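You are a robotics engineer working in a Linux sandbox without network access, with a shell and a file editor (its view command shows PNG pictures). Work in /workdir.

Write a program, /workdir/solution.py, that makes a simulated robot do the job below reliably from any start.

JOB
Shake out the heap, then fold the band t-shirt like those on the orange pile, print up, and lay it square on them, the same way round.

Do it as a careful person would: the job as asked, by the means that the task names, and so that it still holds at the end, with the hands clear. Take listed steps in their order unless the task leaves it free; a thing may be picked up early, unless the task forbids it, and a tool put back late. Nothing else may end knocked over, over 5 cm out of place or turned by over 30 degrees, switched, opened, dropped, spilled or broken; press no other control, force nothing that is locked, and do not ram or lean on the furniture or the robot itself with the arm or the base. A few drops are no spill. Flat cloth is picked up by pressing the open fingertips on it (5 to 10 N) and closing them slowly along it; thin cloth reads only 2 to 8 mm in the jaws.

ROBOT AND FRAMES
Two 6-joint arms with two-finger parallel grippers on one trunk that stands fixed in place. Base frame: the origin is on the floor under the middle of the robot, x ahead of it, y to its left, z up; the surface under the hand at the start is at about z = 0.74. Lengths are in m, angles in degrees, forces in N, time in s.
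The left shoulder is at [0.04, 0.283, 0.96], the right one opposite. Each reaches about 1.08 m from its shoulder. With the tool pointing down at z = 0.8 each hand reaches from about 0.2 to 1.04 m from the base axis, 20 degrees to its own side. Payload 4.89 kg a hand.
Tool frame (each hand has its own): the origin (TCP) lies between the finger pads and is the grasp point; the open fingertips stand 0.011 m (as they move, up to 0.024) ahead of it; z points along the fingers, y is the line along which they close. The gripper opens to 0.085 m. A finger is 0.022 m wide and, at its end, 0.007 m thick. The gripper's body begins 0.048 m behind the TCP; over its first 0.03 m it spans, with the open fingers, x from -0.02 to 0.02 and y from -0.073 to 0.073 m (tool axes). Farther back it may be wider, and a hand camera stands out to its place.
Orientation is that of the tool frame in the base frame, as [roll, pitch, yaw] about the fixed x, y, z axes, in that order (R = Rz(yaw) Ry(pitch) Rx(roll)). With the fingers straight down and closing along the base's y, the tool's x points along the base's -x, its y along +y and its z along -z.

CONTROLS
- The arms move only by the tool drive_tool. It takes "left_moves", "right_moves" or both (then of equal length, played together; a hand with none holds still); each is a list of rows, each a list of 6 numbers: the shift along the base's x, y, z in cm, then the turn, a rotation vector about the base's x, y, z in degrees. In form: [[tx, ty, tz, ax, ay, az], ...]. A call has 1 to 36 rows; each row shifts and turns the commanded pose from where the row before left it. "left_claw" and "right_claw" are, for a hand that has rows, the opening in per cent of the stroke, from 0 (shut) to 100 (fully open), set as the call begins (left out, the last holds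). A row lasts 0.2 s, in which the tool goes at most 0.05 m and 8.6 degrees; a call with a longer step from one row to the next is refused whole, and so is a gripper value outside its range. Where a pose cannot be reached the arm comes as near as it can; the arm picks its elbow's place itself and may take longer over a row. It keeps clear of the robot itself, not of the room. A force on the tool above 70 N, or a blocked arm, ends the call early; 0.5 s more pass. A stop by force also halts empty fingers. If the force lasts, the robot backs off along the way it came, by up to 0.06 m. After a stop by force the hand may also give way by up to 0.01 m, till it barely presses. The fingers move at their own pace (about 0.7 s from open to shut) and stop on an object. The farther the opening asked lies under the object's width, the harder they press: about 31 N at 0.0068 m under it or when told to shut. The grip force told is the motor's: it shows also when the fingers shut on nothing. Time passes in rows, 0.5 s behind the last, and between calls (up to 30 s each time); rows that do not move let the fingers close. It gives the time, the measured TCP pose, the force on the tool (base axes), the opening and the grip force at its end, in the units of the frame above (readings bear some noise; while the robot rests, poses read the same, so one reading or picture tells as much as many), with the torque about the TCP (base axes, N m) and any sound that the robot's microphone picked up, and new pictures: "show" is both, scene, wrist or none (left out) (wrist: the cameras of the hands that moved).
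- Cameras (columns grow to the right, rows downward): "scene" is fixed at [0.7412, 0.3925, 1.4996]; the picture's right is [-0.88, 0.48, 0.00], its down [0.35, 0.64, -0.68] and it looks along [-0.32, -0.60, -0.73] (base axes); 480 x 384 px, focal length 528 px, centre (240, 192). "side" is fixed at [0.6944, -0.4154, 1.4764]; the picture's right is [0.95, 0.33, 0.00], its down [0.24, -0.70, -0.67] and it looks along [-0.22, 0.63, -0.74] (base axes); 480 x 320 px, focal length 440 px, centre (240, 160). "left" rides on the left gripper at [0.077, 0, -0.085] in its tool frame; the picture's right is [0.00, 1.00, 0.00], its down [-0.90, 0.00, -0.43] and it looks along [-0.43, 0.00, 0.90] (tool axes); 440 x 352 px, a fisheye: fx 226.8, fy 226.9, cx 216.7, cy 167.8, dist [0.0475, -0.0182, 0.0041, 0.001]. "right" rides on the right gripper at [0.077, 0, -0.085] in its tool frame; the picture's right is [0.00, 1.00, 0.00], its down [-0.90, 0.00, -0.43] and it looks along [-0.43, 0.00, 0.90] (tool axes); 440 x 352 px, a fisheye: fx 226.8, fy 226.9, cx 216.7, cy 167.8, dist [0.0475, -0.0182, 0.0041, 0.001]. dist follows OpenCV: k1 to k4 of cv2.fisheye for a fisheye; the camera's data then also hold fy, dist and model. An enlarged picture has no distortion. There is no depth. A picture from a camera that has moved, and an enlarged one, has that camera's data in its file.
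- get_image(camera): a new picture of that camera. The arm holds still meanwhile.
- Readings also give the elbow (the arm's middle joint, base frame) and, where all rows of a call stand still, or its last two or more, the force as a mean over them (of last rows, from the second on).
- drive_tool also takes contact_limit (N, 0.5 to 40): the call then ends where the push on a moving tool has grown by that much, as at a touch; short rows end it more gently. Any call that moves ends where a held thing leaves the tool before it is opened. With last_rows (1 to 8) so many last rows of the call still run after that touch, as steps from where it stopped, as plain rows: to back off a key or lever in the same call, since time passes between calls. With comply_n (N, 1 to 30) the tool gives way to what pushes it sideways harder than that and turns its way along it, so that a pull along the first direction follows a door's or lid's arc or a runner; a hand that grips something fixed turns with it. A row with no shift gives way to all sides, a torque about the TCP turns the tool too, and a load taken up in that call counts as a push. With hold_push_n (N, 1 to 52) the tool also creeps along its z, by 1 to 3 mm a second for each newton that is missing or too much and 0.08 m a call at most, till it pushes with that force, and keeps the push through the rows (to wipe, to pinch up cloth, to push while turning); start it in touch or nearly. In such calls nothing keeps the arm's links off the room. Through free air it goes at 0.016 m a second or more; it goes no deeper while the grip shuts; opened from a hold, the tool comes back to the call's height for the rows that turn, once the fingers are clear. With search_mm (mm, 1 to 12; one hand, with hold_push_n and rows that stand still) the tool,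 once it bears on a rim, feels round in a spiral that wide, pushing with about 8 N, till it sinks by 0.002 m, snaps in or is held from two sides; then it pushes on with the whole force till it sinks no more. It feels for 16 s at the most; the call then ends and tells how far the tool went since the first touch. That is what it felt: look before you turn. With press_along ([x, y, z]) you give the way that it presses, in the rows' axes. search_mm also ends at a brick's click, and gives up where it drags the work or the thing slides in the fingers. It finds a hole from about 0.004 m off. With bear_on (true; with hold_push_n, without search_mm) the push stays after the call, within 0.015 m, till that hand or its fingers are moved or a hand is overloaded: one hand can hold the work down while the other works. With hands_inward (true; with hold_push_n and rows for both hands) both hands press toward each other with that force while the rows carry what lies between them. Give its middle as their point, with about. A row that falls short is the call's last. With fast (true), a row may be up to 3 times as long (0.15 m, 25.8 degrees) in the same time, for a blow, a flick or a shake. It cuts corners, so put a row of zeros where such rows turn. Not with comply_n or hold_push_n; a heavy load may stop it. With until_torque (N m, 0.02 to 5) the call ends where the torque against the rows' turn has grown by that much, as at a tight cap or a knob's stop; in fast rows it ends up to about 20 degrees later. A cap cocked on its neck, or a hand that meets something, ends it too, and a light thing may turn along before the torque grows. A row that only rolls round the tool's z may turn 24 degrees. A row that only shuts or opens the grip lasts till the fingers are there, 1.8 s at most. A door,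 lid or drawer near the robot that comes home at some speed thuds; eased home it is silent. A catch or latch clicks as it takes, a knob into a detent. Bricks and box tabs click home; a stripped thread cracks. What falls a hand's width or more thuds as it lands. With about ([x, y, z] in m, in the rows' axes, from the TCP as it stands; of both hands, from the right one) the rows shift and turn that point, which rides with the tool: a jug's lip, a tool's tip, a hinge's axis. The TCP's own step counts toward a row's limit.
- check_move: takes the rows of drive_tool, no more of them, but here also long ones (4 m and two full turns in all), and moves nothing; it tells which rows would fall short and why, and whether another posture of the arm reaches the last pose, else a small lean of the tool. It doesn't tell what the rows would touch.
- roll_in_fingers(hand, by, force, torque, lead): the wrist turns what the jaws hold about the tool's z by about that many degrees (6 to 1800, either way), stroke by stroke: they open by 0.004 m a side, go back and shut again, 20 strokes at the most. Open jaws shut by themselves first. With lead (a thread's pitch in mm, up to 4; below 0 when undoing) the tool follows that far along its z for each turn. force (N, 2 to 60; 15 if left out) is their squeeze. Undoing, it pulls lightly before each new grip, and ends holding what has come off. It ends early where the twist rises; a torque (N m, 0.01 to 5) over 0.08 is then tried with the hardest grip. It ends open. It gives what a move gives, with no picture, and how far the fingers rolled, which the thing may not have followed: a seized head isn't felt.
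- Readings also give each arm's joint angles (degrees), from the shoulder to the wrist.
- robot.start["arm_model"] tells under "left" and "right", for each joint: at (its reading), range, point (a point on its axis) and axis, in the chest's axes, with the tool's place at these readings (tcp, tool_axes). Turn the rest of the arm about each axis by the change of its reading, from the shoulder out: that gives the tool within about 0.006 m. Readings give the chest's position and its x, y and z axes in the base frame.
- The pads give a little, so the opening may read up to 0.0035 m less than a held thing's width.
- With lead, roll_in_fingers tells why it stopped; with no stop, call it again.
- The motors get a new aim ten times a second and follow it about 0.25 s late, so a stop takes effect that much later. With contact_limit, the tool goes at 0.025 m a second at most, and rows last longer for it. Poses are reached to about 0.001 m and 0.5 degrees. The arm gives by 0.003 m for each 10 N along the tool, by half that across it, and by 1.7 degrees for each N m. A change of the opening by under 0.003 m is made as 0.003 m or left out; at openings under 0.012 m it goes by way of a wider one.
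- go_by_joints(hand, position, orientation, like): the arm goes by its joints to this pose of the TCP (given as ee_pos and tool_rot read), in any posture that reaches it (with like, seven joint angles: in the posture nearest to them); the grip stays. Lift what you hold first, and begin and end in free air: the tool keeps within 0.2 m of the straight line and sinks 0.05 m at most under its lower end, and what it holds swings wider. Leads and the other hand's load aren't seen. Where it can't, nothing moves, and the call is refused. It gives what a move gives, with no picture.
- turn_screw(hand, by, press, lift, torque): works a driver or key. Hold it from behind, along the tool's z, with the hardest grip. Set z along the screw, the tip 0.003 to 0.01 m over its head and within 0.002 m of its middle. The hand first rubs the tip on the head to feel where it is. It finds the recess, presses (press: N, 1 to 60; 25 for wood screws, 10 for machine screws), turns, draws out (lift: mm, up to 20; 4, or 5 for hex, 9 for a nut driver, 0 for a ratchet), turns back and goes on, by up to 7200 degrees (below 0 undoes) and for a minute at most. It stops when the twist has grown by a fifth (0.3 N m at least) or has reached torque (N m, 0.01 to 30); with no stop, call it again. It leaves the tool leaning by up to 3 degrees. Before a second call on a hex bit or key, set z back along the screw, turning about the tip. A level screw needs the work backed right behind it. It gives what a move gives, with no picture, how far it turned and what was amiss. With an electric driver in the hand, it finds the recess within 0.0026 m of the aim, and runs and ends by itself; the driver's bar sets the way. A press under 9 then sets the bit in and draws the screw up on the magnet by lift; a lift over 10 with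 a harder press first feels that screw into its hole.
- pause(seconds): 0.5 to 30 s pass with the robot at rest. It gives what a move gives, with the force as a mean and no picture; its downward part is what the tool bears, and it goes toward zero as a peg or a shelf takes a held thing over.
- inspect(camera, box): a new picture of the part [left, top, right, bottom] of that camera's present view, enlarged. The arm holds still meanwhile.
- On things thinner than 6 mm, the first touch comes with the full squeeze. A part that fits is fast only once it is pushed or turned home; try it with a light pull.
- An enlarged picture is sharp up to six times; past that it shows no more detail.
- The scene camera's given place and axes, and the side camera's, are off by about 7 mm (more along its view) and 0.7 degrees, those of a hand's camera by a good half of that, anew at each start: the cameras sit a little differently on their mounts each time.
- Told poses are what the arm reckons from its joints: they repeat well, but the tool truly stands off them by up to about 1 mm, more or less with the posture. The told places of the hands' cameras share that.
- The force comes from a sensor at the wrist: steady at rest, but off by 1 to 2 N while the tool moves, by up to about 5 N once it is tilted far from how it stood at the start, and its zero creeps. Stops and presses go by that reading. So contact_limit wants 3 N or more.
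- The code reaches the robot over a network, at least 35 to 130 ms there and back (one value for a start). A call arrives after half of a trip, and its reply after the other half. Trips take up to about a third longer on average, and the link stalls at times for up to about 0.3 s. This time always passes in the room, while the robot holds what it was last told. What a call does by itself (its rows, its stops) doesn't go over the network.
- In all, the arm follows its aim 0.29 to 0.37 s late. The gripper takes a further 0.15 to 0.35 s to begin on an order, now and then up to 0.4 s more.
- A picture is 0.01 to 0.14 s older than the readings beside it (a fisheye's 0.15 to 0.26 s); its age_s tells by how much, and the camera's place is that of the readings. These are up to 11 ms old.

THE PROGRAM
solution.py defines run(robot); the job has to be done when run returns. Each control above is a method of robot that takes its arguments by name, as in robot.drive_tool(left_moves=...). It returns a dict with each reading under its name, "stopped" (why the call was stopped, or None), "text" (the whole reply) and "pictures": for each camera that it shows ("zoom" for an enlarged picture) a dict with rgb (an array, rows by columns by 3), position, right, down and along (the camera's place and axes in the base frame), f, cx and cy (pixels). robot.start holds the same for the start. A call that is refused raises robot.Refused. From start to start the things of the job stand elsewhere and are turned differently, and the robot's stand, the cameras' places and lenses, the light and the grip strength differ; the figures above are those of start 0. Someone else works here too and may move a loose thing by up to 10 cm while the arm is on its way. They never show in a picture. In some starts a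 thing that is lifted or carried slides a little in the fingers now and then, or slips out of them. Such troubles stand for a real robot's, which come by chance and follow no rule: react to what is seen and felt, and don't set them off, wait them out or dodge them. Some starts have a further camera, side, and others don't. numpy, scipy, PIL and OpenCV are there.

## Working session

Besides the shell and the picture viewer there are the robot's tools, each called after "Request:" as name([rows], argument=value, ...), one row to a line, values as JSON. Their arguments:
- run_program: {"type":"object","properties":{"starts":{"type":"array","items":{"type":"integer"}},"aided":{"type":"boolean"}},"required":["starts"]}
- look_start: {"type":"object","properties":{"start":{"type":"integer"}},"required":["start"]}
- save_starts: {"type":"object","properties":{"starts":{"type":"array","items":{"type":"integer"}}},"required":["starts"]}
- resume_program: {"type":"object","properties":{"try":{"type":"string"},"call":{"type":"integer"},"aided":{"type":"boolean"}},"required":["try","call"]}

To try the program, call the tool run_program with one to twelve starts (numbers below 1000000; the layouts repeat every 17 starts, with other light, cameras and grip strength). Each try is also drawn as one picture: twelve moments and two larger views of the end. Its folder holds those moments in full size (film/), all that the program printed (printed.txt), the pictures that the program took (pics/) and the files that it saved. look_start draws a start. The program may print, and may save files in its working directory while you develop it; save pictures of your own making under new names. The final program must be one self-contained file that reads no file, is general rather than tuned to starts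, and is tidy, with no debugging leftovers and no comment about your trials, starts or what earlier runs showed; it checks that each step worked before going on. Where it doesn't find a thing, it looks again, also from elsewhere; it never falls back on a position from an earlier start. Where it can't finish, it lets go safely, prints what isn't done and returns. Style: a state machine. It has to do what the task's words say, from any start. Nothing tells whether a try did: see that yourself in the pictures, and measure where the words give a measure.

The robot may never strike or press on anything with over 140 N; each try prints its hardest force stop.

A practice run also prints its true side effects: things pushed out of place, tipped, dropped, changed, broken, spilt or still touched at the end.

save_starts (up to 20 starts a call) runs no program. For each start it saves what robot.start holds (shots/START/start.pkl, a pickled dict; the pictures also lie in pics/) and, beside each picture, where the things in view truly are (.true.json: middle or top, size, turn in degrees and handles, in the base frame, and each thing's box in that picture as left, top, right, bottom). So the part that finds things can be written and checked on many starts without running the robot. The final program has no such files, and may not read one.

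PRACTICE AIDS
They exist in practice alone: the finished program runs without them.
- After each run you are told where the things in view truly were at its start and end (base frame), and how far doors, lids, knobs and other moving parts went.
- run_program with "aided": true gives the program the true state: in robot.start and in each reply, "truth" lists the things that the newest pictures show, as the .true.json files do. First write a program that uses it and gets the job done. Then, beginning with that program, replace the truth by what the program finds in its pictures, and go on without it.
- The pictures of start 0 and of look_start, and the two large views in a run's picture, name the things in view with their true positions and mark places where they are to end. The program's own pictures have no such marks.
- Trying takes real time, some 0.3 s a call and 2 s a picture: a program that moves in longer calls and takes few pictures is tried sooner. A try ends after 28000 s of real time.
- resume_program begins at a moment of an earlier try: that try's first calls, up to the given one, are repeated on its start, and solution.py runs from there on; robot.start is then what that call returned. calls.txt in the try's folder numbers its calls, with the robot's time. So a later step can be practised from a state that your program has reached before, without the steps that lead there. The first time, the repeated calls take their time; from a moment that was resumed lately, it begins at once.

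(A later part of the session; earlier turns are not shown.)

View /tmp/a.png

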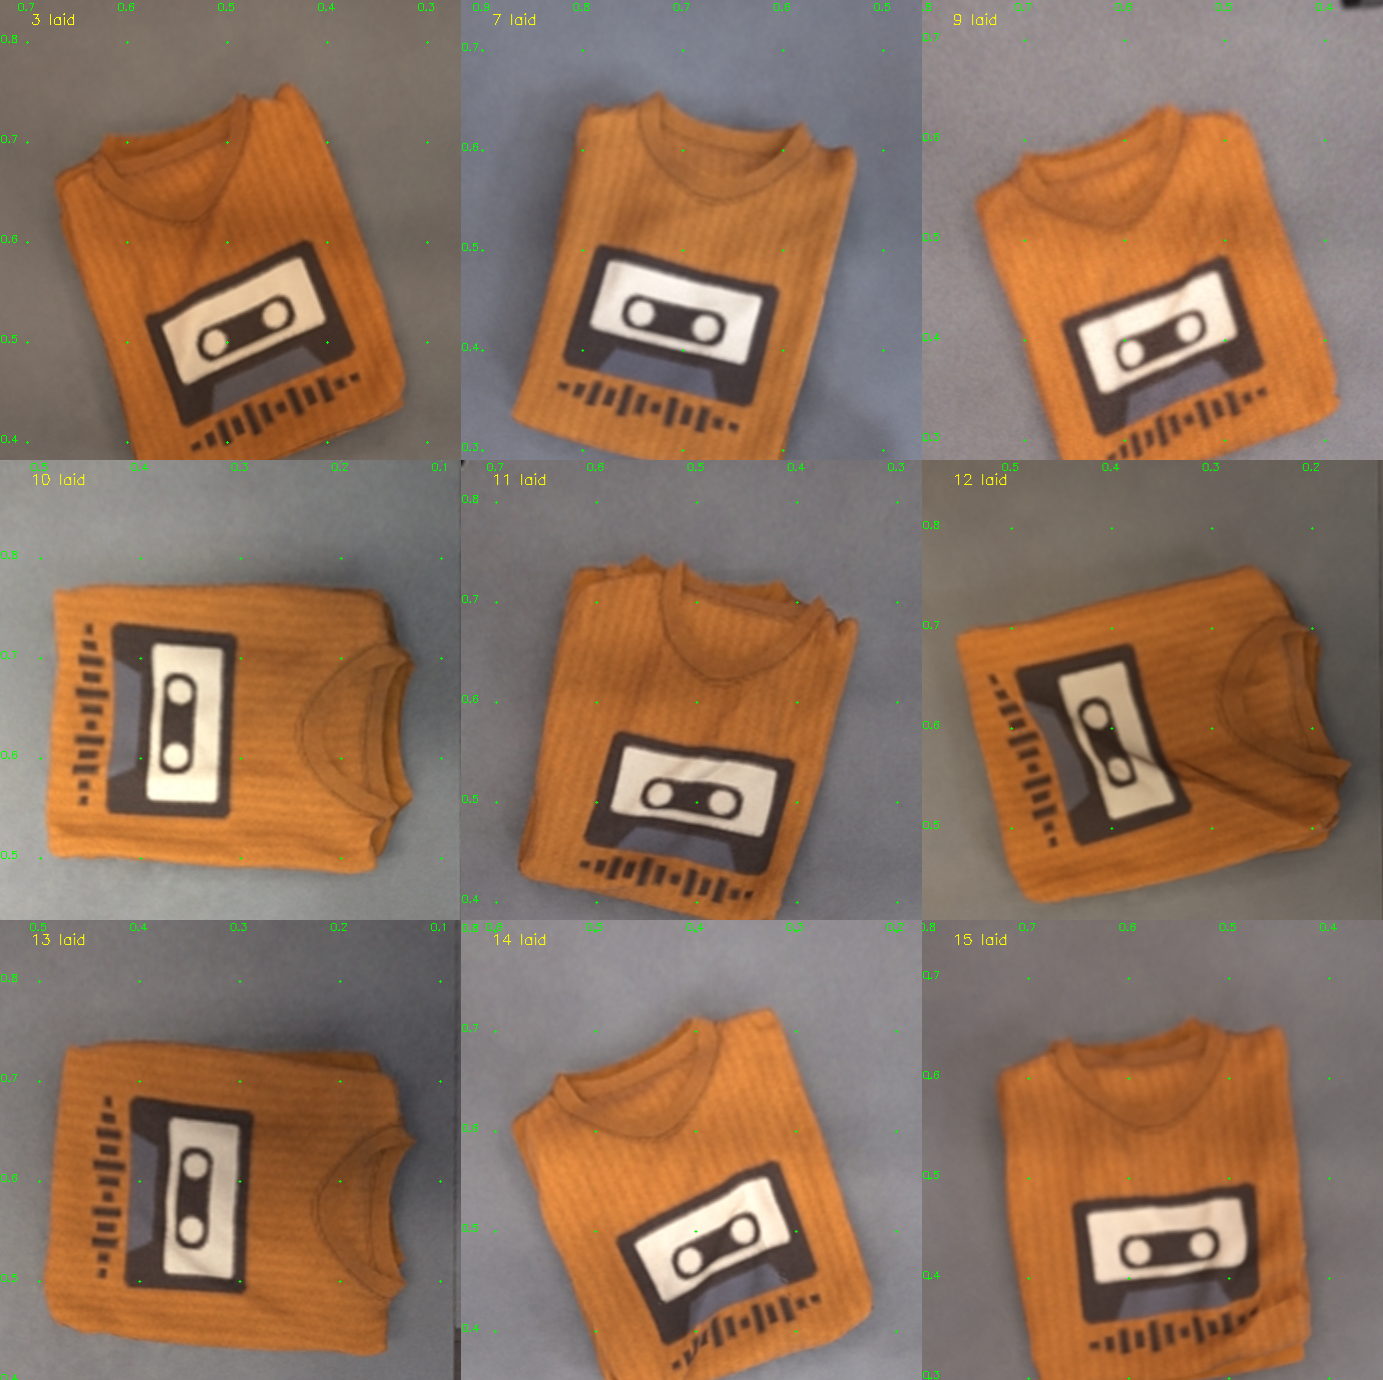

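View /tmp/b.png

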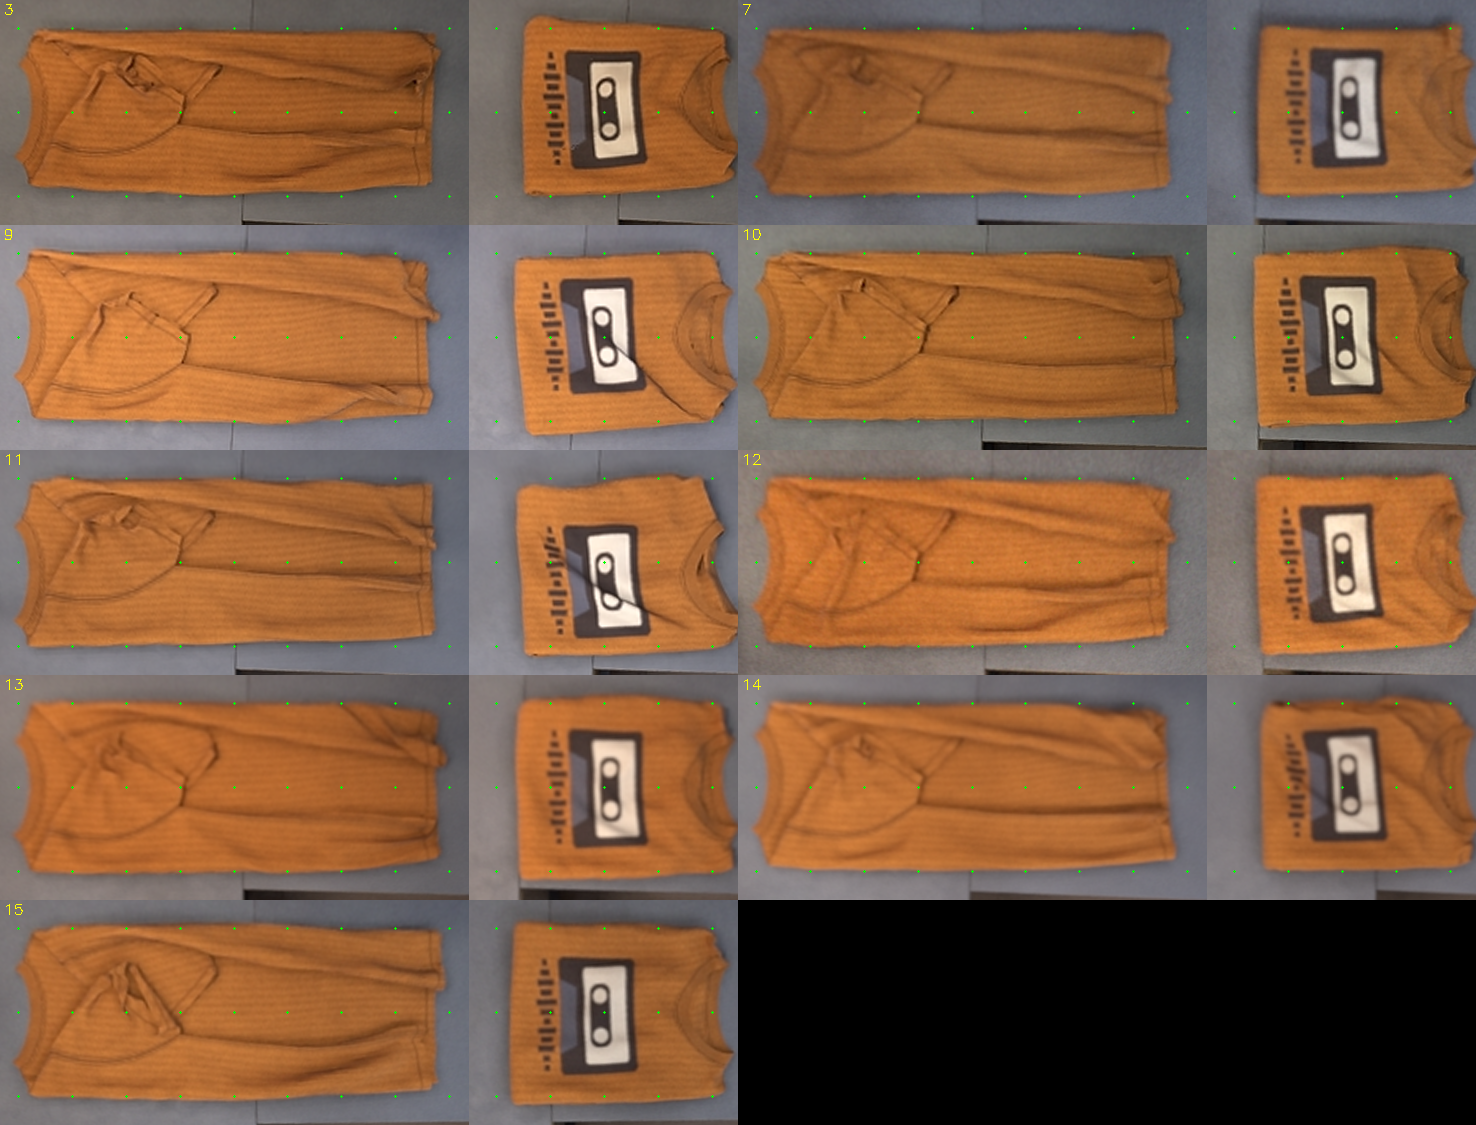

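```bash
cd /workdir && cat dev/m.py dev/mont.py dev/tr.py | head -60; sed -n 1,40p runs/017_start16/log.txt | cut -c1-330; ls runs/017_start16/pics/*.png | tr '\n' ' '
```

```text
import sys,cv2,numpy as np,os
from mont import tile
out=sys.argv[1]; n=int(sys.argv[2]); w=int(sys.argv[3]); fs=sys.argv[4:]
ims=[]
for f in fs:
    im=cv2.imread(f)
    if im is None: continue
    h=int(w*0.8); sc=min(w/im.shape[1],h/im.shape[0]); im=cv2.resize(im,None,fx=sc,fy=sc,interpolation=cv2.INTER_AREA if sc<1 else cv2.INTER_CUBIC)
    c=np.zeros((h,w,3),np.uint8); c[:im.shape[0],:im.shape[1]]=im[:h,:w]
    lab=f.replace('runs/','').replace('/pics','').replace('_start','s').replace('.png','').replace('/film','')
    cv2.putText(c,lab,(3,12),0,0.42,(0,255,0),1); ims.append(c)
cv2.imwrite(out,tile(ims,n,w,int(w*0.8)))
import pickle, numpy as np, cv2, sys
def tile(ims, n, w, h):
    rows=[]
    for i in range(0,len(ims),n):
        r=[cv2.resize(x,(w,h),interpolation=cv2.INTER_AREA) for x in ims[i:i+n]]
        while len(r)<n: r.append(np.zeros((h,w,3),np.uint8))
        rows.append(np.hstack(r))
    return np.vstack(rows)
if __name__=='__main__':
    for a,rng in enumerate([range(0,6),range(6,12),range(12,17)]):
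        ims=[]
        for i in rng:
            s=pickle.load(open(f'shots/{i}/start.pkl','rb'))
            for c in ['scene','side','right','left']:
                im=s['pictures'][c]['rgb'][:,:,::-1].copy() if c in s['pictures'] else np.zeros((10,10,3),np.uint8)
                cv2.putText(im,f'{i} {c}',(5,20),0,0.7,(0,255,0),2)
                ims.append(im)
        cv2.imwrite(f'dev/m{a}.png',tile(ims,4,400,320))
import sys,ast,numpy as np,re
run=sys.argv[1]; pat=sys.argv[2]
for k in sys.argv[3:]:
    print('==',k); tag=''; seen=None
    for l in open(f'/workdir/runs/{run}_start{k}/log.txt'):
        if l.startswith('['): tag=l[:40]; full=l
        if l.startswith('      T') and re.search(pat,tag):
            d=ast.literal_eval(l[8:]); o=d['own_corners']+[d['neck']]
            if o!=seen: print(tag[:28].ljust(28),' '.join('(%.3f %.3f %.3f)'%tuple(p) for p in o),d['top_z'],d['lies_open'])
            seen=o
layout 16 None
[1] survey n5 clk 1.7 (+1.7) real 8 | l [0.5154, 0.5, 1.3227] F[0.0, -0.2, 0.1] op 0.0853 ff 0.0 | r [0.6252, -0.1507, 1.3227] F[-0.3, -1.3, 0.8] op 0.0853 ff 0.0 
      T {'centre': [0.825, -0.162, 0.784], 'corners': [[0.709, -0.225, 0.742], [0.886, -0.24, 0.802], [0.913, -0.089, 0.743], [0.694, -0.069, 0.747]], 'top_z': 0.885, 'own_corners': [[0.836, -0.068, 0.744], [0.841, -0.177, 0.742], [0.716, -0.057, 0.752], [0.898, -0.108, 0.741]], 'lies_open': 0.12, 'neck': [0.771, -0.264, 0.744]}
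[2] survey/look n4 clk 4.1 (+2.4) real 10 | l [0.6547, 0.4125, 1.1928] F[0.4, 0.2, 0.1] op 0.0853 ff 0.0 | r [0.698, -0.2017, 1.3249] F[-0.3, -0.2, 0.7] op 0.0853 ff 0.1 
      T {'centre': [0.825, -0.162, 0.784], 'corners': [[0.709, -0.225, 0.742], [0.886, -0.24, 0.802], [0.913, -0.089, 0.743], [0.694, -0.069, 0.747]], 'top_z': 0.885, 'own_corners': [[0.836, -0.068, 0.744], [0.841, -0.177, 0.742], [0.716, -0.057, 0.752], [0.898, -0.108, 0.741]], 'lies_open': 0.12, 'neck': [0.771, -0.264, 0.744]}
      P {'name': 'folded band t-shirt', 'centre': [0.674, 0.418, 0.769], 'size': [0.286, 0.372, 0.02], 'yaw': -78.0, 'tilt': 0, 'foot_top_z': [0.76, 0.779]}
      P {'name': 'folded band t-shirt', 'centre': [0.687, 0.432, 0.749], 'size': [0.286, 0.372, 0.02], 'yaw': -81.0, 'tilt': 0, 'foot_top_z': [0.736, 0.762]}
   * pile [0.668 0.415] 11.5 (array([0.672, 0.413]), 11.9, np.float64(0.353), np.float64(0.28))
[3] lift n5 clk 6.7 (+2.6) real 4 | r [0.4506, -0.6194, 1.1428] F[-0.4, -0.8, 0.8] op 0.0853 ff 0.0 
[4] lift/pinch n6 clk 8.7 (+2.0) real 7 | l [0.7251, -0.0935, 0.8331] F[0.3, 0.6, 0.2] op 0.0473 ff 0.2 
      T {'centre': [0.825, -0.162, 0.784], 'corners': [[0.709, -0.225, 0.742], [0.886, -0.24, 0.802], [0.913, -0.089, 0.743], [0.694, -0.069, 0.747]], 'top_z': 0.885, 'own_corners': [[0.836, -0.068, 0.744], [0.841, -0.177, 0.742], [0.716, -0.057, 0.752], [0.898, -0.108, 0.741]], 'lies_open': 0.12, 'neck': [0.771, -0.264, 0.744]}
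   * changed 0.0
[5] lift/pinch n4 clk 10.4 (+1.7) real 42 | l [0.7256, -0.0936, 0.7665] F[-1.2, 1.1, 5.7] op 0.0476 ff 0.9 
[6] lift/pinch/claws n1 clk 12.4 (+2.0) real 128 | l [0.7259, -0.0952, 0.7685] F[-0.6, -1.5, 9.0] op 0.0065 ff 27.9 
[7] lift n10 clk 15.2 (+2.8) real 224 | l [0.7583, -0.0472, 1.5689] F[0.7, 0.0, -4.7] op 0.006 ff 26.8 
[8] lift n12 clk 18.3 (+3.1) real 168 | l [0.7587, -0.0471, 1.5687] F[0.2, -0.1, -5.0] op 0.006 ff 26.6 
[9] lift n10 clk 21.9 (+3.6) real 197 | l [0.9375, 0.5391, 1.1819] F[-1.2, 0.2, -1.5] op 0.0057 ff 24.4 | r [0.7834, -0.0402, 1.1488] F[-0.9, -0.1, 1.0] op 0.0853 ff 0.0 
      T {'centre': [0.912, 0.411, 0.876], 'corners': [[0.803, 0.265, 0.754], [0.962, 0.175, 0.753], [1.025, 0.51, 0.942], [0.947, 0.573, 1.174]], 'top_z': 1.191, 'own_corners': [[0.929, 0.185, 0.753], [0.85, 0.382, 0.792], [0.958, 0.559, 1.173], [0.879, 0.275, 0.741]], 'lies_open': 0.16, 'neck': [0.984, 0.504, 0.873]}
   * TROUBLE take_tail the cloth is out of reach
[10] recover/free_hands n10 clk 25.5 (+3.6) real 144 | r [0.8396, -0.4481, 1.1455] F[-0.5, -0.6, 1.4] op 0.0853 ff 0.0 
[11] recover/free_hands/put_down n20 clk 30.2 (+4.7) real 228 | l [0.7645, -0.221, 0.8696] F[0.0, 0.0, 0.2] op 0.0057 ff 24.5 
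[12] recover/free_hands/put_down/release/claws n1 clk 31.6 (+1.4) real 45 | l [0.7645, -0.2209, 0.8698] F[0.5, -0.2, -0.5] op 0.0473 ff 0.0 
[13] assess/look n9 clk 35.4 (+3.8) real 61 | l [0.6595, 0.4111, 1.1936] F[0.1, 0.2, -0.1] op 0.0853 ff 0.0 | r [0.6502, -0.167, 1.355] F[-0.4, -1.2, 0.5] op 0.0853 ff 0.0 
      T {'centre': [0.76, -0.257, 0.787], 'corners': [[0.646, -0.23, 0.744], [0.816, -0.374, 0.758], [0.876, -0.231, 0.756], [0.724, -0.119, 0.749]], 'top_z': 0.884, 'own_corners': [[0.81, -0.259, 0.741], [0.715, -0.258, 0.761], [0.793, -0.197, 0.848], [0.749, -0.128, 0.742]], 'lies_open': 0.12, 'neck': [0.842, -0.268, 0.793]}
      P {'name': 'folded band t-shirt', 'centre': [0.674, 0.418, 0.769], 'size': [0.286, 0.372, 0.02], 'yaw': -78.0, 'tilt': 0, 'foot_top_z': [0.76, 0.779]}
      P {'name': 'folded band t-shirt', 'centre': [0.687, 0.432, 0.749], 'size': [0.286, 0.372, 0.02], 'yaw': -81.0, 'tilt': 0, 'foot_top_z': [0.736, 0.762]}
   * pile [0.672 0.413] 11.9 (array([0.672, 0.413]), 12.0, np.float64(0.352), np.float64(0.281))
   * assess 143.1 0.24 0.214 0.771 False
[14] assess/dbg inspect
      T {'centre': [0.76, -0.257, 0.787], 'corners': [[0.646, -0.23, 0.744], [0.816, -0.374, 0.758], [0.876, -0.231, 0.756], [0.724, -0.119, 0.749]], 'top_z': 0.884, 'own_corners': [[0.81, -0.259, 0.741], [0.715, -0.258, 0.761], [0.793, -0.197, 0.848], [0.749, -0.128, 0.742]], 'lies_open': 0.12, 'neck': [0.842, -0.268, 0.793]}
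      P {'name': 'folded band t-shirt', 'centre': [0.674, 0.418, 0.769], 'size': [0.286, 0.372, 0.02], 'yaw': -78.0, 'tilt': 0, 'foot_top_z': [0.76, 0.779]}
      P {'name': 'folded band t-shirt', 'centre': [0.687, 0.432, 0.749], 'size': [0.286, 0.372, 0.02], 'yaw': -81.0, 'tilt': 0, 'foot_top_z': [0.736, 0.762]}
[15] lift n5 clk 37.3 (+1.9) real 2 | r [0.4503, -0.6203, 1.1434] F[-0.1, -1.3, 0.2] op 0.0853 ff 0.1 
[16] lift/pinch n7 clk 39.7 (+2.4) real 23 | l [0.6514, -0.2444, 0.8332] F[0.0, 0.3, 0.0] op 0.0473 ff 0.0 
      T {'centre': [0.76, -0.259, 0.787], 'corners': [[0.646, -0.23, 0.744], [0.816, -0.375, 0.757], [0.876, -0.231, 0.756], [0.724, -0.119, 0.749]], 'top_z': 0.89, 'own_corners': [[0.81, -0.259, 0.741], [0.715, -0.258, 0.761], [0.789, -0.201, 0.851], [0.749, -0.128, 0.742]], 'lies_open': 0.12, 'neck': [0.843, -0.268, 0.793]}
   * changed 0.0
[17] lift/pinch n4 clk 41.2 (+1.5) real 46 | l [0.6524, -0.2443, 0.7649] F[-1.2, 0.9, 3.9] op 0.0473 ff 0.1 
[18] lift/pinch/claws n1 clk 42.7 (+1.5) real 54 | l [0.653, -0.2453, 0.7669] F[1.4, -0.3, 5.3] op 0.0023 ff 33.3 
[19] lift n10 clk 45.5 (+2.8) real 111 | l [0.7595, -0.0466, 1.569] F[0.0, 0.3, -5.1] op 0.0023 ff 33.5 
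[20] lift n12 clk 48.5 (+3.0) real 72 | l [0.7594, -0.0478, 1.5689] F[0.3, 0.4, -4.8] op 0.0023 ff 34.2 
runs/017_start16/pics/000_left.png runs/017_start16/pics/000_right.png runs/017_start16/pics/000_scene.png runs/017_start16/pics/000_side.png runs/017_start16/pics/001_left.png runs/017_start16/pics/001_right.png runs/017_start16/pics/002_left.png runs/017_start16/pics/002_right.png runs/017_start16/pics/005_left.png runs/017_start16/pics/012_left.png runs/017_start16/pics/012_right.png runs/017_start16/pics/018_left.png runs/017_start16/pics/018_right.png runs/017_start16/pics/019_zoom.png runs/017_start16/pics/022_left.png runs/017_start16/pics/029_left.png runs/017_start16/pics/029_right.png runs/017_start16/pics/030_right.png runs/017_start16/pics/041_left.png runs/017_start16/pics/046_left.png runs/017_start16/pics/053_left.png runs/017_start16/pics/053_right.png runs/017_start16/pics/054_right.png runs/017_start16/pics/063_left.png runs/017_start16/pics/068_left.png runs/017_start16/pics/075_left.png runs/017_start16/pics/075_right.png runs/017_start16/pics/076_right.png runs/017_start16/pics/090_left.png runs/017_start16/pics/095_left.png runs/017_start16/pics/101_left.png runs/017_start16/pics/101_right.png runs/017_start16/pics/102_right.png runs/017_start16/pics/111_left.png runs/017_start16/pics/116_left.png runs/017_start16/pics/121_left.png runs/017_start16/pics/121_right.png runs/017_start16/pics/123_right.png runs/017_start16/pics/131_left.png 
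```

View /workdir/runs/017_start16/film.png

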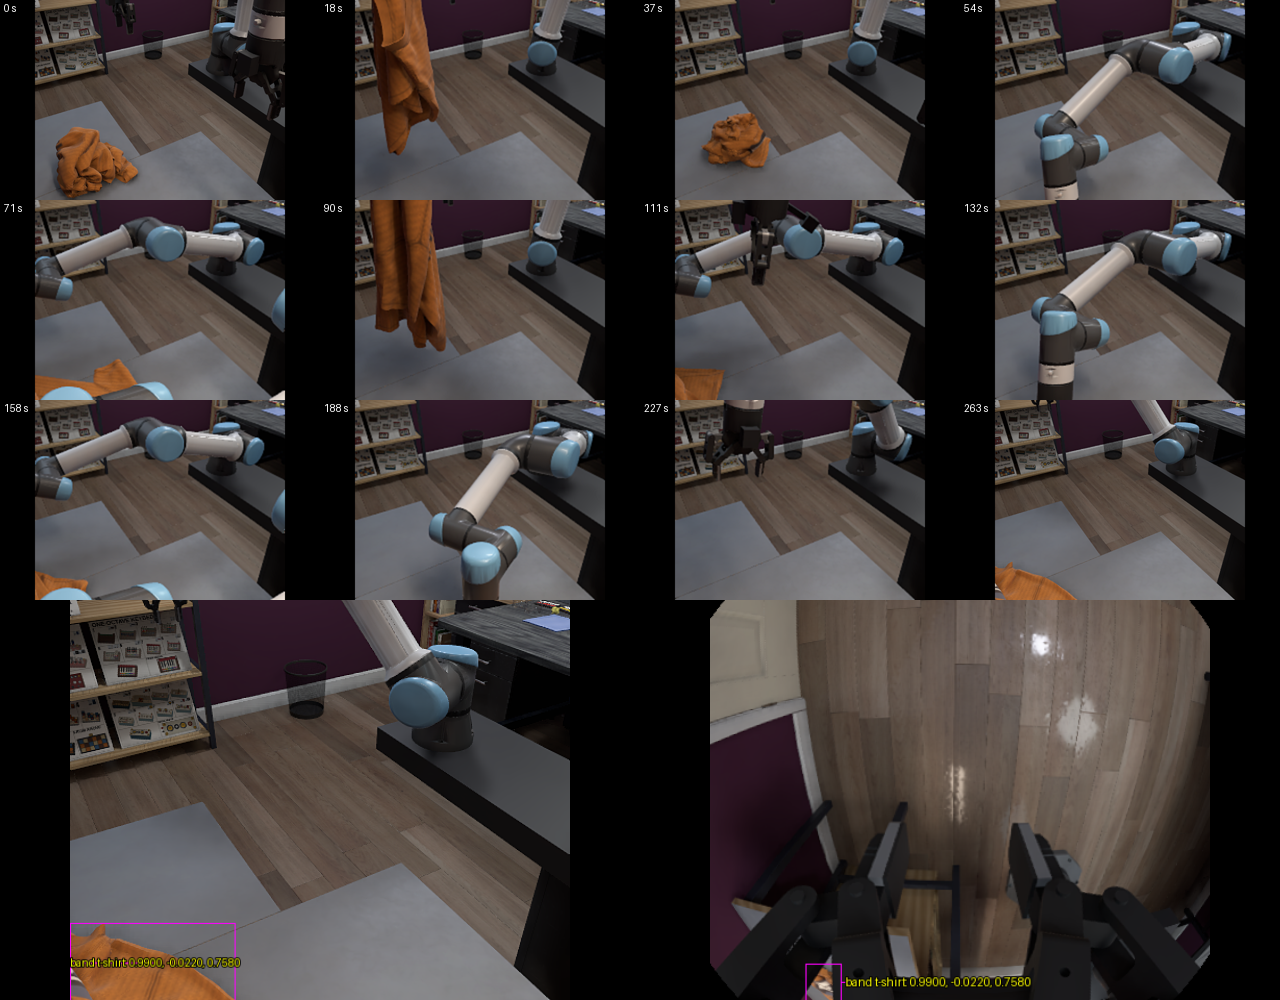

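```bash
cd /workdir && grep -H "left the tool" runs/*/log.txt | cut -c1-150; echo; ls -d runs/* | sed 's/_start.*//' | uniq -c; sed -n '/\[3[6-9]\]\|\[4[0-5]\]/p' runs/017_start0/log.txt | cut -c1-330; tail -5 runs/017_start5/log.txt | cut -c1-200; cat runs/017_start5/calls.txt | cut -c1-200
```

```text
runs/005_start12/log.txt:[35] fold3 n19 clk 90.6 (+1.7) real 5 STOP stopped in row 3 (left hand): the held thing left the tool; the commanded pose is 
runs/007_start16/log.txt:[8] push_pile n2 clk 15.1 (+1.1) real 3 STOP stopped in row 2 (left hand): the held thing left the tool; the commanded pose i
runs/013_start0/log.txt:[56] carry n6 clk 132.0 (+1.4) real 36 STOP stopped in row 4 (left hand): the held thing left the tool; the commanded pose is 
runs/013_start5/log.txt:[57] take_tail n11 clk 141.8 (+2.0) real 23 STOP stopped in row 6 (right hand): the held thing left the tool; the commanded po
runs/017_start0/log.txt:[43] fold_length n20 clk 108.5 (+3.4) real 62 STOP stopped in row 14 (left hand): the held thing left the tool; the commanded 
runs/017_start12/log.txt:[153] lift n10 clk 382.0 (+1.5) real 20 STOP stopped in row 4 (left hand): the held thing left the tool; the commanded pose i

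      1 runs/002
      4 runs/003
     12 runs/004
     12 runs/005
     12 runs/006
      6 runs/007
      7 runs/008
      6 runs/009
     12 runs/010
      1 runs/011
      1 runs/012
     12 runs/013
      8 runs/014
      8 runs/015
     12 runs/016
     12 runs/017
[36] assess/look n9 clk 92.8 (+2.8) real 20 | l [0.4606, 0.5919, 1.1923] F[0.5, -0.3, 0.4] op 0.0853 ff 0.1 | r [0.5502, -0.0515, 1.354] F[0.1, -0.7, 0.1] op 0.0853 ff 0.1 
[37] assess/dbg inspect
[38] fold_length/pinch_end n6 clk 95.8 (+3.0) real 3 | l [0.7239, 0.2679, 0.963] F[-0.5, -0.7, 0.1] op 0.0473 ff 0.2 | r [0.4058, 0.1208, 0.9052] F[0.1, -0.5, -1.4] op 0.0473 ff 0.1 
[39] fold_length/pinch_end/pinch n2 clk 97.9 (+2.1) real 3 | l [0.7238, 0.2656, 0.8331] F[-0.3, -0.3, 0.0] op 0.0473 ff 0.0 | r [0.4964, 0.2657, 0.8365] F[-0.4, -0.4, -2.2] op 0.0473 ff 0.2 
[40] fold_length/pinch_end/pinch n4 clk 99.4 (+1.5) real 10 | l [0.7233, 0.2662, 0.7655] F[-1.7, -0.4, 4.4] op 0.0477 ff 0.9 | r [0.4955, 0.2663, 0.768] F[-0.5, -0.9, -0.3] op 0.0473 ff 0.0 
[41] fold_length/pinch_end/pinch/claws n1 clk 105.1 (+5.7) real 92 | l [0.7242, 0.2655, 0.7678] F[-0.2, -0.4, 8.6] op 0.0027 ff 5.9 | r [0.4957, 0.2658, 0.7695] F[-0.3, -1.4, 4.2] op 0.0036 ff 30.6 
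[42] fold_length check_move every row is in reach
[43] fold_length n20 clk 108.5 (+3.4) real 62 STOP stopped in row 14 (left hand): the held thing left the tool; the commanded pose is now the measured one | l [0.7223, -0.0759, 0.8952] F[0.8, -0.3, 0.3] op 0.0 ff 25.1 J[28.8, 44.2, 0.0, 71.8, 134.3, 94.4, 13.3] | r [0.4972, -0.0892, 0.8955] F[-0.1, -0.6, -2.3] op 0.0036 ff 31.0 
[44] recover/free_hands/release/claws n1 clk 111.2 (+2.7) real 38 | l [0.723, -0.0747, 0.8951] F[0.2, -0.1, 0.6] op 0.0473 ff 0.0 | r [0.4965, -0.0884, 0.8945] F[-0.3, -0.9, -1.7] op 0.0473 ff 0.1 
[45] recover/free_hands n11 clk 114.1 (+2.9) real 9 | l [0.8262, 0.3332, 1.0254] F[0.7, -0.2, 0.6] op 0.0473 ff 0.0 
[3] lift n5 clk 5.6 (+1.8) real 2 | r [0.4501, -0.6189, 1.1438] F[-0.1, -0.8, 0.2] op 0.0851 ff 0.1 
[4] lift/pinch n6 clk 7.6 (+2.0) real 5 | l [0.6078, -0.1384, 0.8329] F[-0.5, -0.1, 0.0] op 0.0471 ff 0.0 
      T {'centre': [0.719, -0.175, 0.784], 'corners': [[0.566, -0.125, 0.747], [0.627, -0.269, 0.742], [0.8, -0.23, 0.802], [0.781, -0.078, 0.743]], 'top_z': 0.884, 'own_corners': [[0.701, -0.082, 0.7
   * changed 0.0
[5] lift/pinch n4 clk 9.2 (+1.6) real 84 | l [0.6095, -0.1392, 0.7656] F[-1.1, 1.0, 5.9] op 0.0477 ff 0.6 
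1 2.1 s drive_tool
2 3.8 s drive_tool
3 5.6 s drive_tool
4 7.6 s drive_tool
5 9.2 s drive_tool
```

```bash
cd /workdir && python dev/tr.py 017 'lift |find_shoulder|take_tail/pinch' 0 10 12 13 16 | cut -c1-200; grep -E "^\[[0-9]+\] lift/pinch/claws" runs/017_start{0,10,12,13,16}/log.txt | cut -c1-170
```

```text
== 0
[9] lift n10 clk 21.0 (+3.6) (0.723 0.128 0.749) (0.726 0.342 0.754) (0.774 0.549 1.156) (0.667 0.208 0.741) (0.781 0.505 0.866) 1.179 0.19
[10] take_tail/pinch n4 clk  (0.723 0.128 0.749) (0.726 0.342 0.754) (0.773 0.549 1.156) (0.667 0.208 0.741) (0.782 0.504 0.866) 1.18 0.19
[17] find_shoulder n7 clk 41 (0.864 -0.265 0.780) (0.700 0.056 0.742) (0.806 0.424 0.752) (0.521 -0.022 0.742) (0.689 0.315 0.742) 0.801 0.4
[55] lift n10 clk 137.8 (+3. (0.740 0.385 0.748) (0.750 0.568 0.773) (0.711 0.491 0.973) (0.790 0.433 0.750) (0.700 0.582 0.930) 1.178 0.1
[67] lift n10 clk 169.6 (+3. (0.744 0.326 0.749) (0.675 0.142 0.742) (0.649 0.206 0.757) (0.746 0.501 1.148) (0.768 0.471 0.841) 1.17 0.24
[68] take_tail/pinch n4 clk  (0.744 0.326 0.749) (0.675 0.142 0.742) (0.649 0.206 0.757) (0.746 0.500 1.148) (0.769 0.471 0.841) 1.17 0.24
[75] find_shoulder n7 clk 19 (0.641 0.048 0.747) (0.865 -0.260 0.771) (0.524 0.002 0.741) (0.812 0.457 0.758) (0.620 0.344 0.742) 0.795 0.58
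[84] lift n10 clk 214.1 (+2. (0.643 0.326 0.778) (0.672 0.182 0.742) (0.667 0.262 0.758) (0.733 0.571 1.162) (0.744 0.542 0.901) 1.18 0.17
[85] take_tail/pinch n4 clk  (0.643 0.326 0.778) (0.672 0.182 0.742) (0.667 0.262 0.758) (0.733 0.570 1.163) (0.745 0.540 0.902) 1.18 0.17
[92] find_shoulder n7 clk 23 (0.724 0.002 0.746) (0.872 -0.260 0.790) (0.502 0.051 0.742) (0.806 0.440 0.761) (0.701 0.372 0.742) 0.815 0.39
[109] lift n10 clk 280.0 (+3 (0.584 0.142 0.742) (0.732 0.211 0.750) (0.712 0.576 0.991) (0.720 0.456 0.750) (0.773 0.556 1.047) 1.169 0.22
[110] take_tail/pinch n4 clk (0.584 0.142 0.742) (0.732 0.211 0.750) (0.711 0.576 0.991) (0.720 0.456 0.750) (0.773 0.556 1.047) 1.17 0.22
[117] find_shoulder n7 clk 2 (0.867 -0.248 0.781) (0.691 -0.035 0.742) (0.744 0.334 0.754) (0.630 0.130 0.741) (0.819 0.394 0.744) 0.799 0.29
[126] lift n10 clk 322.9 (+2 (0.648 0.154 0.742) (0.794 0.318 0.742) (0.721 0.559 0.986) (0.715 0.533 0.827) (0.757 0.536 1.138) 1.181 0.17
[127] take_tail/pinch n4 clk (0.648 0.154 0.742) (0.794 0.318 0.742) (0.717 0.558 0.987) (0.697 0.523 0.831) (0.757 0.536 1.138) 1.181 0.17
[137] find_shoulder n7 clk 3 (0.867 -0.250 0.788) (0.727 -0.014 0.742) (0.744 0.327 0.742) (0.720 0.211 0.741) (0.804 0.392 0.757) 0.817 0.25
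== 10
[9] lift n10 clk 27.1 (+2.8) (0.737 0.097 0.751) (0.753 0.373 0.745) (0.825 0.564 1.162) (0.736 0.236 0.742) (0.885 0.487 0.870) 1.178 0.2
[10] take_tail/pinch n4 clk  (0.737 0.097 0.751) (0.753 0.373 0.745) (0.825 0.564 1.160) (0.736 0.236 0.742) (0.875 0.474 0.869) 1.177 0.2
[17] find_shoulder n7 clk 46 (0.925 -0.174 0.791) (0.759 0.150 0.742) (0.923 0.498 0.743) (0.577 0.086 0.741) (0.732 0.429 0.742) 0.805 0.43
[107] lift n10 clk 278.0 (+3 (0.816 0.328 0.741) (0.758 0.411 0.750) (0.760 0.485 0.887) (0.803 0.467 0.750) (0.753 0.464 0.908) 1.152 0.17
[108] take_tail/pinch n4 clk (0.816 0.328 0.741) (0.758 0.411 0.750) (0.762 0.482 0.887) (0.803 0.467 0.750) (0.756 0.462 0.908) 1.152 0.17
[115] find_shoulder n7 clk 3 (0.869 -0.051 0.742) (0.790 0.057 0.748) (0.863 0.349 0.754) (0.729 0.263 0.741) (0.896 0.371 0.766) 0.826 0.24
[124] lift n10 clk 326.6 (+2 (0.832 0.274 0.750) (0.762 0.145 0.742) (0.687 0.348 0.741) (0.782 0.526 1.147) (0.740 0.515 0.880) 1.172 0.24
[125] take_tail/pinch n4 clk (0.831 0.274 0.750) (0.762 0.145 0.742) (0.687 0.348 0.741) (0.782 0.523 1.149) (0.739 0.524 0.881) 1.173 0.24
[135] find_shoulder n7 clk 3 (0.802 0.091 0.743) (0.917 -0.141 0.751) (0.551 0.129 0.741) (0.819 0.440 0.815) (0.726 0.437 0.742) 0.844 0.46
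[152] lift n10 clk 405.3 (+2 (0.674 0.128 0.752) (0.694 0.207 0.768) (0.802 0.631 0.975) (0.880 0.412 0.747) (0.852 0.512 1.046) 1.17 0.2
[153] take_tail/pinch n4 clk (0.674 0.128 0.752) (0.694 0.207 0.768) (0.799 0.628 0.975) (0.880 0.413 0.747) (0.848 0.494 1.047) 1.17 0.2
[160] find_shoulder n7 clk 4 (0.928 -0.154 0.787) (0.893 0.014 0.747) (0.796 0.490 0.742) (0.709 0.221 0.743) (0.888 0.494 0.742) 0.809 0.24
[169] lift n10 clk 446.0 (+3 (0.814 0.365 0.758) (0.634 0.154 0.752) (0.674 0.171 0.758) (0.793 0.535 1.136) (0.720 0.519 0.814) 1.168 0.21
[170] take_tail/pinch n4 clk (0.814 0.365 0.758) (0.634 0.154 0.752) (0.674 0.171 0.758) (0.792 0.534 1.135) (0.717 0.519 0.814) 1.167 0.21
[177] find_shoulder n7 clk 4 (0.797 0.110 0.742) (0.929 -0.154 0.773) (0.934 -0.082 0.764) (0.840 0.505 0.769) (0.832 0.234 0.746) 0.804 0.25
[186] lift n10 clk 490.1 (+2 (0.796 0.404 0.761) (0.647 0.231 0.742) (0.669 0.341 0.741) (0.815 0.525 1.181) (0.848 0.573 0.881) 1.181 0.15
[187] take_tail/pinch n4 clk (0.796 0.404 0.760) (0.647 0.231 0.742) (0.669 0.341 0.741) (0.815 0.523 1.182) (0.846 0.578 0.883) 1.182 0.15
[194] find_shoulder n7 clk 5 (0.809 0.173 0.742) (0.940 -0.129 0.777) (0.556 0.156 0.741) (0.837 0.398 0.804) (0.742 0.483 0.742) 0.815 0.42
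== 12
[9] lift n10 clk 22.1 (+3.2) (0.778 0.122 0.749) (0.741 0.401 0.749) (0.824 0.572 1.163) (0.740 0.252 0.741) (0.841 0.475 0.868) 1.179 0.2
[10] take_tail/pinch n4 clk  (0.778 0.122 0.749) (0.741 0.401 0.749) (0.824 0.572 1.162) (0.740 0.252 0.741) (0.853 0.481 0.867) 1.178 0.2
[17] find_shoulder n7 clk 42 (0.929 -0.111 0.790) (0.754 0.216 0.742) (0.917 0.578 0.741) (0.565 0.140 0.741) (0.731 0.481 0.742) 0.804 0.42
[107] lift n10 clk 267.5 (+2 (0.777 0.394 0.753) (0.794 0.463 0.765) (0.804 0.514 1.014) (0.907 0.554 0.748) (0.747 0.431 0.958) 1.164 0.09
[119] lift n10 clk 297.2 (+3 (0.821 0.545 0.805) (0.852 0.619 0.741) (0.734 0.517 0.747) (0.793 0.520 1.013) (0.756 0.649 0.928) 1.186 0.1
[131] lift n10 clk 328.7 (+3 (0.726 0.406 0.747) (0.699 0.495 0.754) (0.813 0.541 1.127) (0.783 0.512 1.070) (0.802 0.542 0.964) 1.173 0.1
[143] lift n10 clk 358.9 (+2 (0.835 0.578 1.012) (0.810 0.600 1.155) (0.810 0.600 0.741) (0.726 0.499 0.895) (0.830 0.486 1.043) 1.177 0.08
== 13
[9] lift n10 clk 23.0 (+3.5) (0.632 0.086 0.754) (0.691 0.375 0.746) (0.767 0.564 1.154) (0.688 0.242 0.741) (0.829 0.509 0.871) 1.179 0.21
[10] take_tail/pinch n4 clk  (0.632 0.086 0.754) (0.691 0.375 0.746) (0.767 0.564 1.154) (0.688 0.242 0.741) (0.831 0.506 0.872) 1.179 0.21
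[17] find_shoulder n7 clk 42 (0.870 -0.163 0.801) (0.716 0.147 0.742) (0.844 0.529 0.748) (0.528 0.098 0.741) (0.665 0.439 0.742) 0.813 0.43
[107] lift n10 clk 269.3 (+3 (0.723 0.435 0.742) (0.732 0.628 0.771) (0.690 0.538 1.010) (0.812 0.489 0.811) (0.690 0.516 1.088) 1.203 0.07
[119] lift n10 clk 302.5 (+2 (0.747 0.494 0.764) (0.841 0.466 0.755) (0.760 0.601 0.748) (0.729 0.471 0.807) (0.768 0.680 0.798) 1.155 0.12
[131] lift n10 clk 333.1 (+3 (0.764 0.446 0.742) (0.834 0.547 0.839) (0.776 0.502 0.939) (0.682 0.453 0.793) (0.770 0.593 0.991) 1.178 0.1
[149] lift n10 clk 378.0 (+3 (0.679 0.309 0.744) (0.632 0.103 0.742) (0.762 0.340 0.754) (0.726 0.626 0.999) (0.797 0.536 1.034) 1.171 0.25
[150] take_tail/pinch n4 clk (0.679 0.309 0.744) (0.632 0.103 0.742) (0.762 0.340 0.754) (0.745 0.622 0.998) (0.798 0.536 1.035) 1.172 0.25
[157] find_shoulder n7 clk 4 (0.650 0.058 0.745) (0.880 -0.138 0.755) (0.654 0.196 0.744) (0.737 0.517 0.752) (0.846 0.466 0.742) 0.829 0.32
[166] lift n10 clk 420.5 (+2 (0.666 0.367 0.750) (0.675 0.178 0.750) (0.684 0.494 0.751) (0.700 0.514 1.046) (0.695 0.572 1.063) 1.173 0.19
[167] take_tail/pinch n4 clk (0.666 0.367 0.749) (0.675 0.178 0.750) (0.684 0.494 0.751) (0.701 0.520 1.044) (0.692 0.571 1.065) 1.174 0.19
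[174] find_shoulder n7 clk 4 (0.706 0.060 0.745) (0.874 -0.106 0.773) (0.598 0.254 0.747) (0.728 0.449 0.771) (0.752 0.503 0.745) 0.807 0.31
== 16
[9] lift n10 clk 21.9 (+3.6) (0.929 0.185 0.753) (0.850 0.382 0.792) (0.958 0.559 1.173) (0.879 0.275 0.741) (0.984 0.504 0.873) 1.191 0.16
[21] lift n10 clk 51.3 (+2.8 (0.911 0.538 0.742) (0.884 0.147 0.745) (0.899 0.289 0.741) (0.907 0.559 1.030) (0.890 0.455 0.796) 1.175 0.19
[22] take_tail/pinch n4 clk  (0.911 0.538 0.742) (0.884 0.147 0.745) (0.899 0.289 0.741) (0.904 0.564 1.032) (0.891 0.455 0.797) 1.176 0.19
[29] find_shoulder n7 clk 73 (0.852 -0.004 0.761) (1.064 -0.335 0.801) (0.753 -0.108 0.741) (0.929 0.283 0.751) (0.772 0.234 0.742) 0.838 0.47
[38] lift n10 clk 92.7 (+2.7 (0.800 0.085 0.747) (0.960 0.308 0.742) (0.898 0.532 0.953) (0.872 0.446 0.742) (0.896 0.563 1.059) 1.174 0.21
[39] take_tail/pinch n4 clk  (0.800 0.085 0.747) (0.960 0.308 0.742) (0.899 0.539 0.951) (0.872 0.446 0.742) (0.894 0.560 1.058) 1.172 0.21
[46] find_shoulder n7 clk 11 (1.067 -0.347 0.791) (0.865 -0.190 0.742) (0.931 0.144 0.756) (0.864 0.023 0.741) (0.978 0.331 0.742) 0.823 0.3
[55] lift n10 clk 130.9 (+2. (0.914 0.152 0.751) (0.922 0.395 0.742) (0.917 0.534 0.987) (0.986 0.516 0.757) (0.927 0.590 1.114) 1.206 0.16
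[56] take_tail/pinch n4 clk  (0.914 0.152 0.751) (0.922 0.395 0.742) (0.920 0.540 0.989) (0.986 0.520 0.758) (0.926 0.588 1.117) 1.208 0.16
[66] find_shoulder n7 clk 16 (1.067 -0.324 0.791) (0.877 -0.136 0.742) (0.982 0.160 0.765) (0.903 0.061 0.741) (1.013 0.335 0.742) 0.809 0.29
[75] lift n10 clk 185.1 (+3. (0.992 0.501 0.791) (0.934 0.539 1.116) (0.905 0.372 0.775) (0.897 0.171 0.741) (0.874 0.285 0.742) 1.173 0.2
[76] take_tail/pinch n4 clk  (0.993 0.501 0.791) (0.934 0.540 1.116) (0.905 0.372 0.775) (0.897 0.171 0.741) (0.874 0.285 0.742) 1.173 0.2
[83] find_shoulder n7 clk 20 (0.904 0.122 0.742) (0.935 0.232 0.756) (0.789 0.030 0.749) (1.085 -0.310 0.749) (0.999 -0.265 0.742) 0.821 0.31
[92] lift n10 clk 227.4 (+2. (1.016 0.604 0.841) (0.946 0.537 1.143) (0.823 0.392 0.780) (0.910 0.217 0.746) (0.918 0.286 0.742) 1.181 0.19
[93] take_tail/pinch n4 clk  (1.010 0.581 0.840) (0.945 0.536 1.144) (0.823 0.392 0.780) (0.910 0.217 0.746) (0.918 0.286 0.742) 1.182 0.19
[100] find_shoulder n7 clk 2 (0.950 0.157 0.742) (0.949 0.238 0.782) (0.781 0.020 0.747) (1.021 -0.286 0.750) (0.992 -0.237 0.744) 0.812 0.33
runs/017_start0/log.txt:[6] lift/pinch/claws n1 clk 11.4 (+2.1) real 113 | l [0.6028, 0.0005, 0.7692] F[-2.2, -2.1, 12.9] op 0.0076 ff 22.0 
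runs/017_start0/log.txt:[52] lift/pinch/claws n1 clk 128.1 (+2.1) real 72 | l [0.4898, 0.0532, 0.7705] F[1.5, 0.8, 18.4] op 0.008 ff 29.3 
runs/017_start0/log.txt:[64] lift/pinch/claws n1 clk 160.0 (+2.9) real 54 | l [0.6233, -0.2676, 0.7672] F[0.0, -0.2, 6.3] op 0.0048 ff 31.4 
runs/017_start0/log.txt:[81] lift/pinch/claws n1 clk 204.9 (+2.3) real 30 | l [0.8402, 0.4115, 0.7681] F[2.3, -1.0, 9.3] op 0.0067 ff 16.9 
runs/017_start0/log.txt:[106] lift/pinch/claws n1 clk 270.2 (+2.9) real 28 | l [0.7867, 0.265, 0.7675] F[-1.3, -1.1, 9.2] op 0.0044 ff 31.3 
runs/017_start0/log.txt:[123] lift/pinch/claws n1 clk 312.6 (+5.7) real 73 | l [0.791, 0.3996, 0.7688] F[-1.3, 1.0, 13.2] op 0.008 ff 14.1 
runs/017_start10/log.txt:[6] lift/pinch/claws n1 clk 17.4 (+5.7) real 372 | l [0.6243, 0.0947, 0.7705] F[-1.1, -2.5, 15.5] op 0.0076 ff 17.2 
runs/017_start10/log.txt:[104] lift/pinch/claws n1 clk 267.7 (+5.7) real 124 | l [0.567, -0.0126, 0.7749] F[-0.8, 3.4, 26.9] op 0.0044 ff 8.5 
runs/017_start10/log.txt:[121] lift/pinch/claws n1 clk 315.9 (+5.7) real 77 | l [0.7389, 0.3074, 0.7683] F[1.1, -1.3, 12.1] op 0.0065 ff 17.2 
runs/017_start10/log.txt:[149] lift/pinch/claws n1 clk 394.5 (+5.8) real 58 | l [0.8723, 0.3729, 0.7686] F[-0.8, 0.3, 9.1] op 0.0065 ff 16.0 
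runs/017_start10/log.txt:[166] lift/pinch/claws n1 clk 436.2 (+3.0) real 56 | l [0.7549, 0.2142, 0.7666] F[-0.8, 0.3, 10.0] op 0.0036 ff 33.3 
runs/017_start10/log.txt:[183] lift/pinch/claws n1 clk 479.2 (+2.1) real 41 | l [0.8551, 0.4843, 0.7678] F[0.0, 0.6, 10.9] op 0.0076 ff 23.5 
runs/017_start12/log.txt:[6] lift/pinch/claws n1 clk 12.9 (+2.6) real 178 | l [0.637, 0.1773, 0.7702] F[-1.3, -3.2, 16.5] op 0.0072 ff 18.8 
runs/017_start12/log.txt:[104] lift/pinch/claws n1 clk 258.5 (+2.8) real 52 | l [0.5765, 0.068, 0.7751] F[-3.1, -3.3, 27.4] op 0.0076 ff 17.0 
runs/017_start12/log.txt:[116] lift/pinch/claws n1 clk 288.2 (+2.2) real 43 | l [0.7482, 0.0351, 0.7735] F[1.2, -2.8, 19.2] op 0.0133 ff 20.5 
runs/017_start12/log.txt:[128] lift/pinch/claws n1 clk 319.4 (+2.4) real 39 | l [0.5928, -0.0128, 0.7701] F[0.3, -0.8, 15.9] op 0.0103 ff 20.7 
runs/017_start12/log.txt:[140] lift/pinch/claws n1 clk 349.8 (+2.4) real 35 | l [0.5868, -0.0227, 0.7701] F[-1.6, 2.6, 16.8] op 0.008 ff 14.7 
runs/017_start12/log.txt:[152] lift/pinch/claws n1 clk 380.5 (+2.8) real 37 | l [0.5436, -0.0202, 0.7661] F[-2.2, 1.0, 11.1] op 0.0239 ff 11.7 
runs/017_start13/log.txt:[6] lift/pinch/claws n1 clk 12.8 (+2.2) real 178 | l [0.5756, 0.0947, 0.7695] F[-1.2, -4.3, 15.4] op 0.0064 ff 28.1 
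runs/017_start13/log.txt:[104] lift/pinch/claws n1 clk 259.8 (+4.2) real 78 | l [0.5208, -0.006, 0.7744] F[0.5, 5.5, 25.7] op 0.0092 ff 37.8 
runs/017_start13/log.txt:[116] lift/pinch/claws n1 clk 293.9 (+5.7) real 88 | l [0.6813, -0.0302, 0.7733] F[-1.7, 6.2, 22.7] op 0.0028 ff 8.2 
runs/017_start13/log.txt:[128] lift/pinch/claws n1 clk 323.7 (+3.2) real 46 | l [0.6554, 0.0717, 0.7693] F[1.7, -0.8, 14.5] op 0.0048 ff 41.1 
runs/017_start13/log.txt:[146] lift/pinch/claws n1 clk 369.1 (+2.5) real 25 | l [0.5185, 0.0135, 0.7672] F[0.0, -0.5, 9.2] op 0.0031 ff 40.6 
runs/017_start13/log.txt:[163] lift/pinch/claws n1 clk 411.2 (+2.5) real 28 | l [0.7619, 0.5166, 0.7708] F[-0.6, 0.2, 13.8] op 0.0064 ff 22.8 
runs/017_start16/log.txt:[6] lift/pinch/claws n1 clk 12.4 (+2.0) real 128 | l [0.7259, -0.0952, 0.7685] F[-0.6, -1.5, 9.0] op 0.0065 ff 27.9 
runs/017_start16/log.txt:[18] lift/pinch/claws n1 clk 42.7 (+1.5) real 54 | l [0.653, -0.2453, 0.7669] F[1.4, -0.3, 5.3] op 0.0023 ff 33.3 
runs/017_start16/log.txt:[35] lift/pinch/claws n1 clk 84.0 (+1.5) real 34 | l [0.7187, 0.1061, 0.767] F[0.2, 0.3, 7.2] op 0.0023 ff 33.6 
runs/017_start16/log.txt:[52] lift/pinch/claws n1 clk 122.2 (+2.7) real 78 | l [1.0061, 0.2995, 0.7706] F[-0.6, -0.7, 6.2] op 0.0073 ff 24.4 
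runs/017_start16/log.txt:[72] lift/pinch/claws n1 clk 175.8 (+3.3) real 36 | l [0.8971, -0.1005, 0.7684] F[1.0, -0.2, 3.5] op 0.0029 ff 33.2 
runs/017_start16/log.txt:[89] lift/pinch/claws n1 clk 218.7 (+2.1) real 30 | l [0.965, 0.2521, 0.7719] F[0.8, 0.2, 11.2] op 0.0057 ff 25.3 
```

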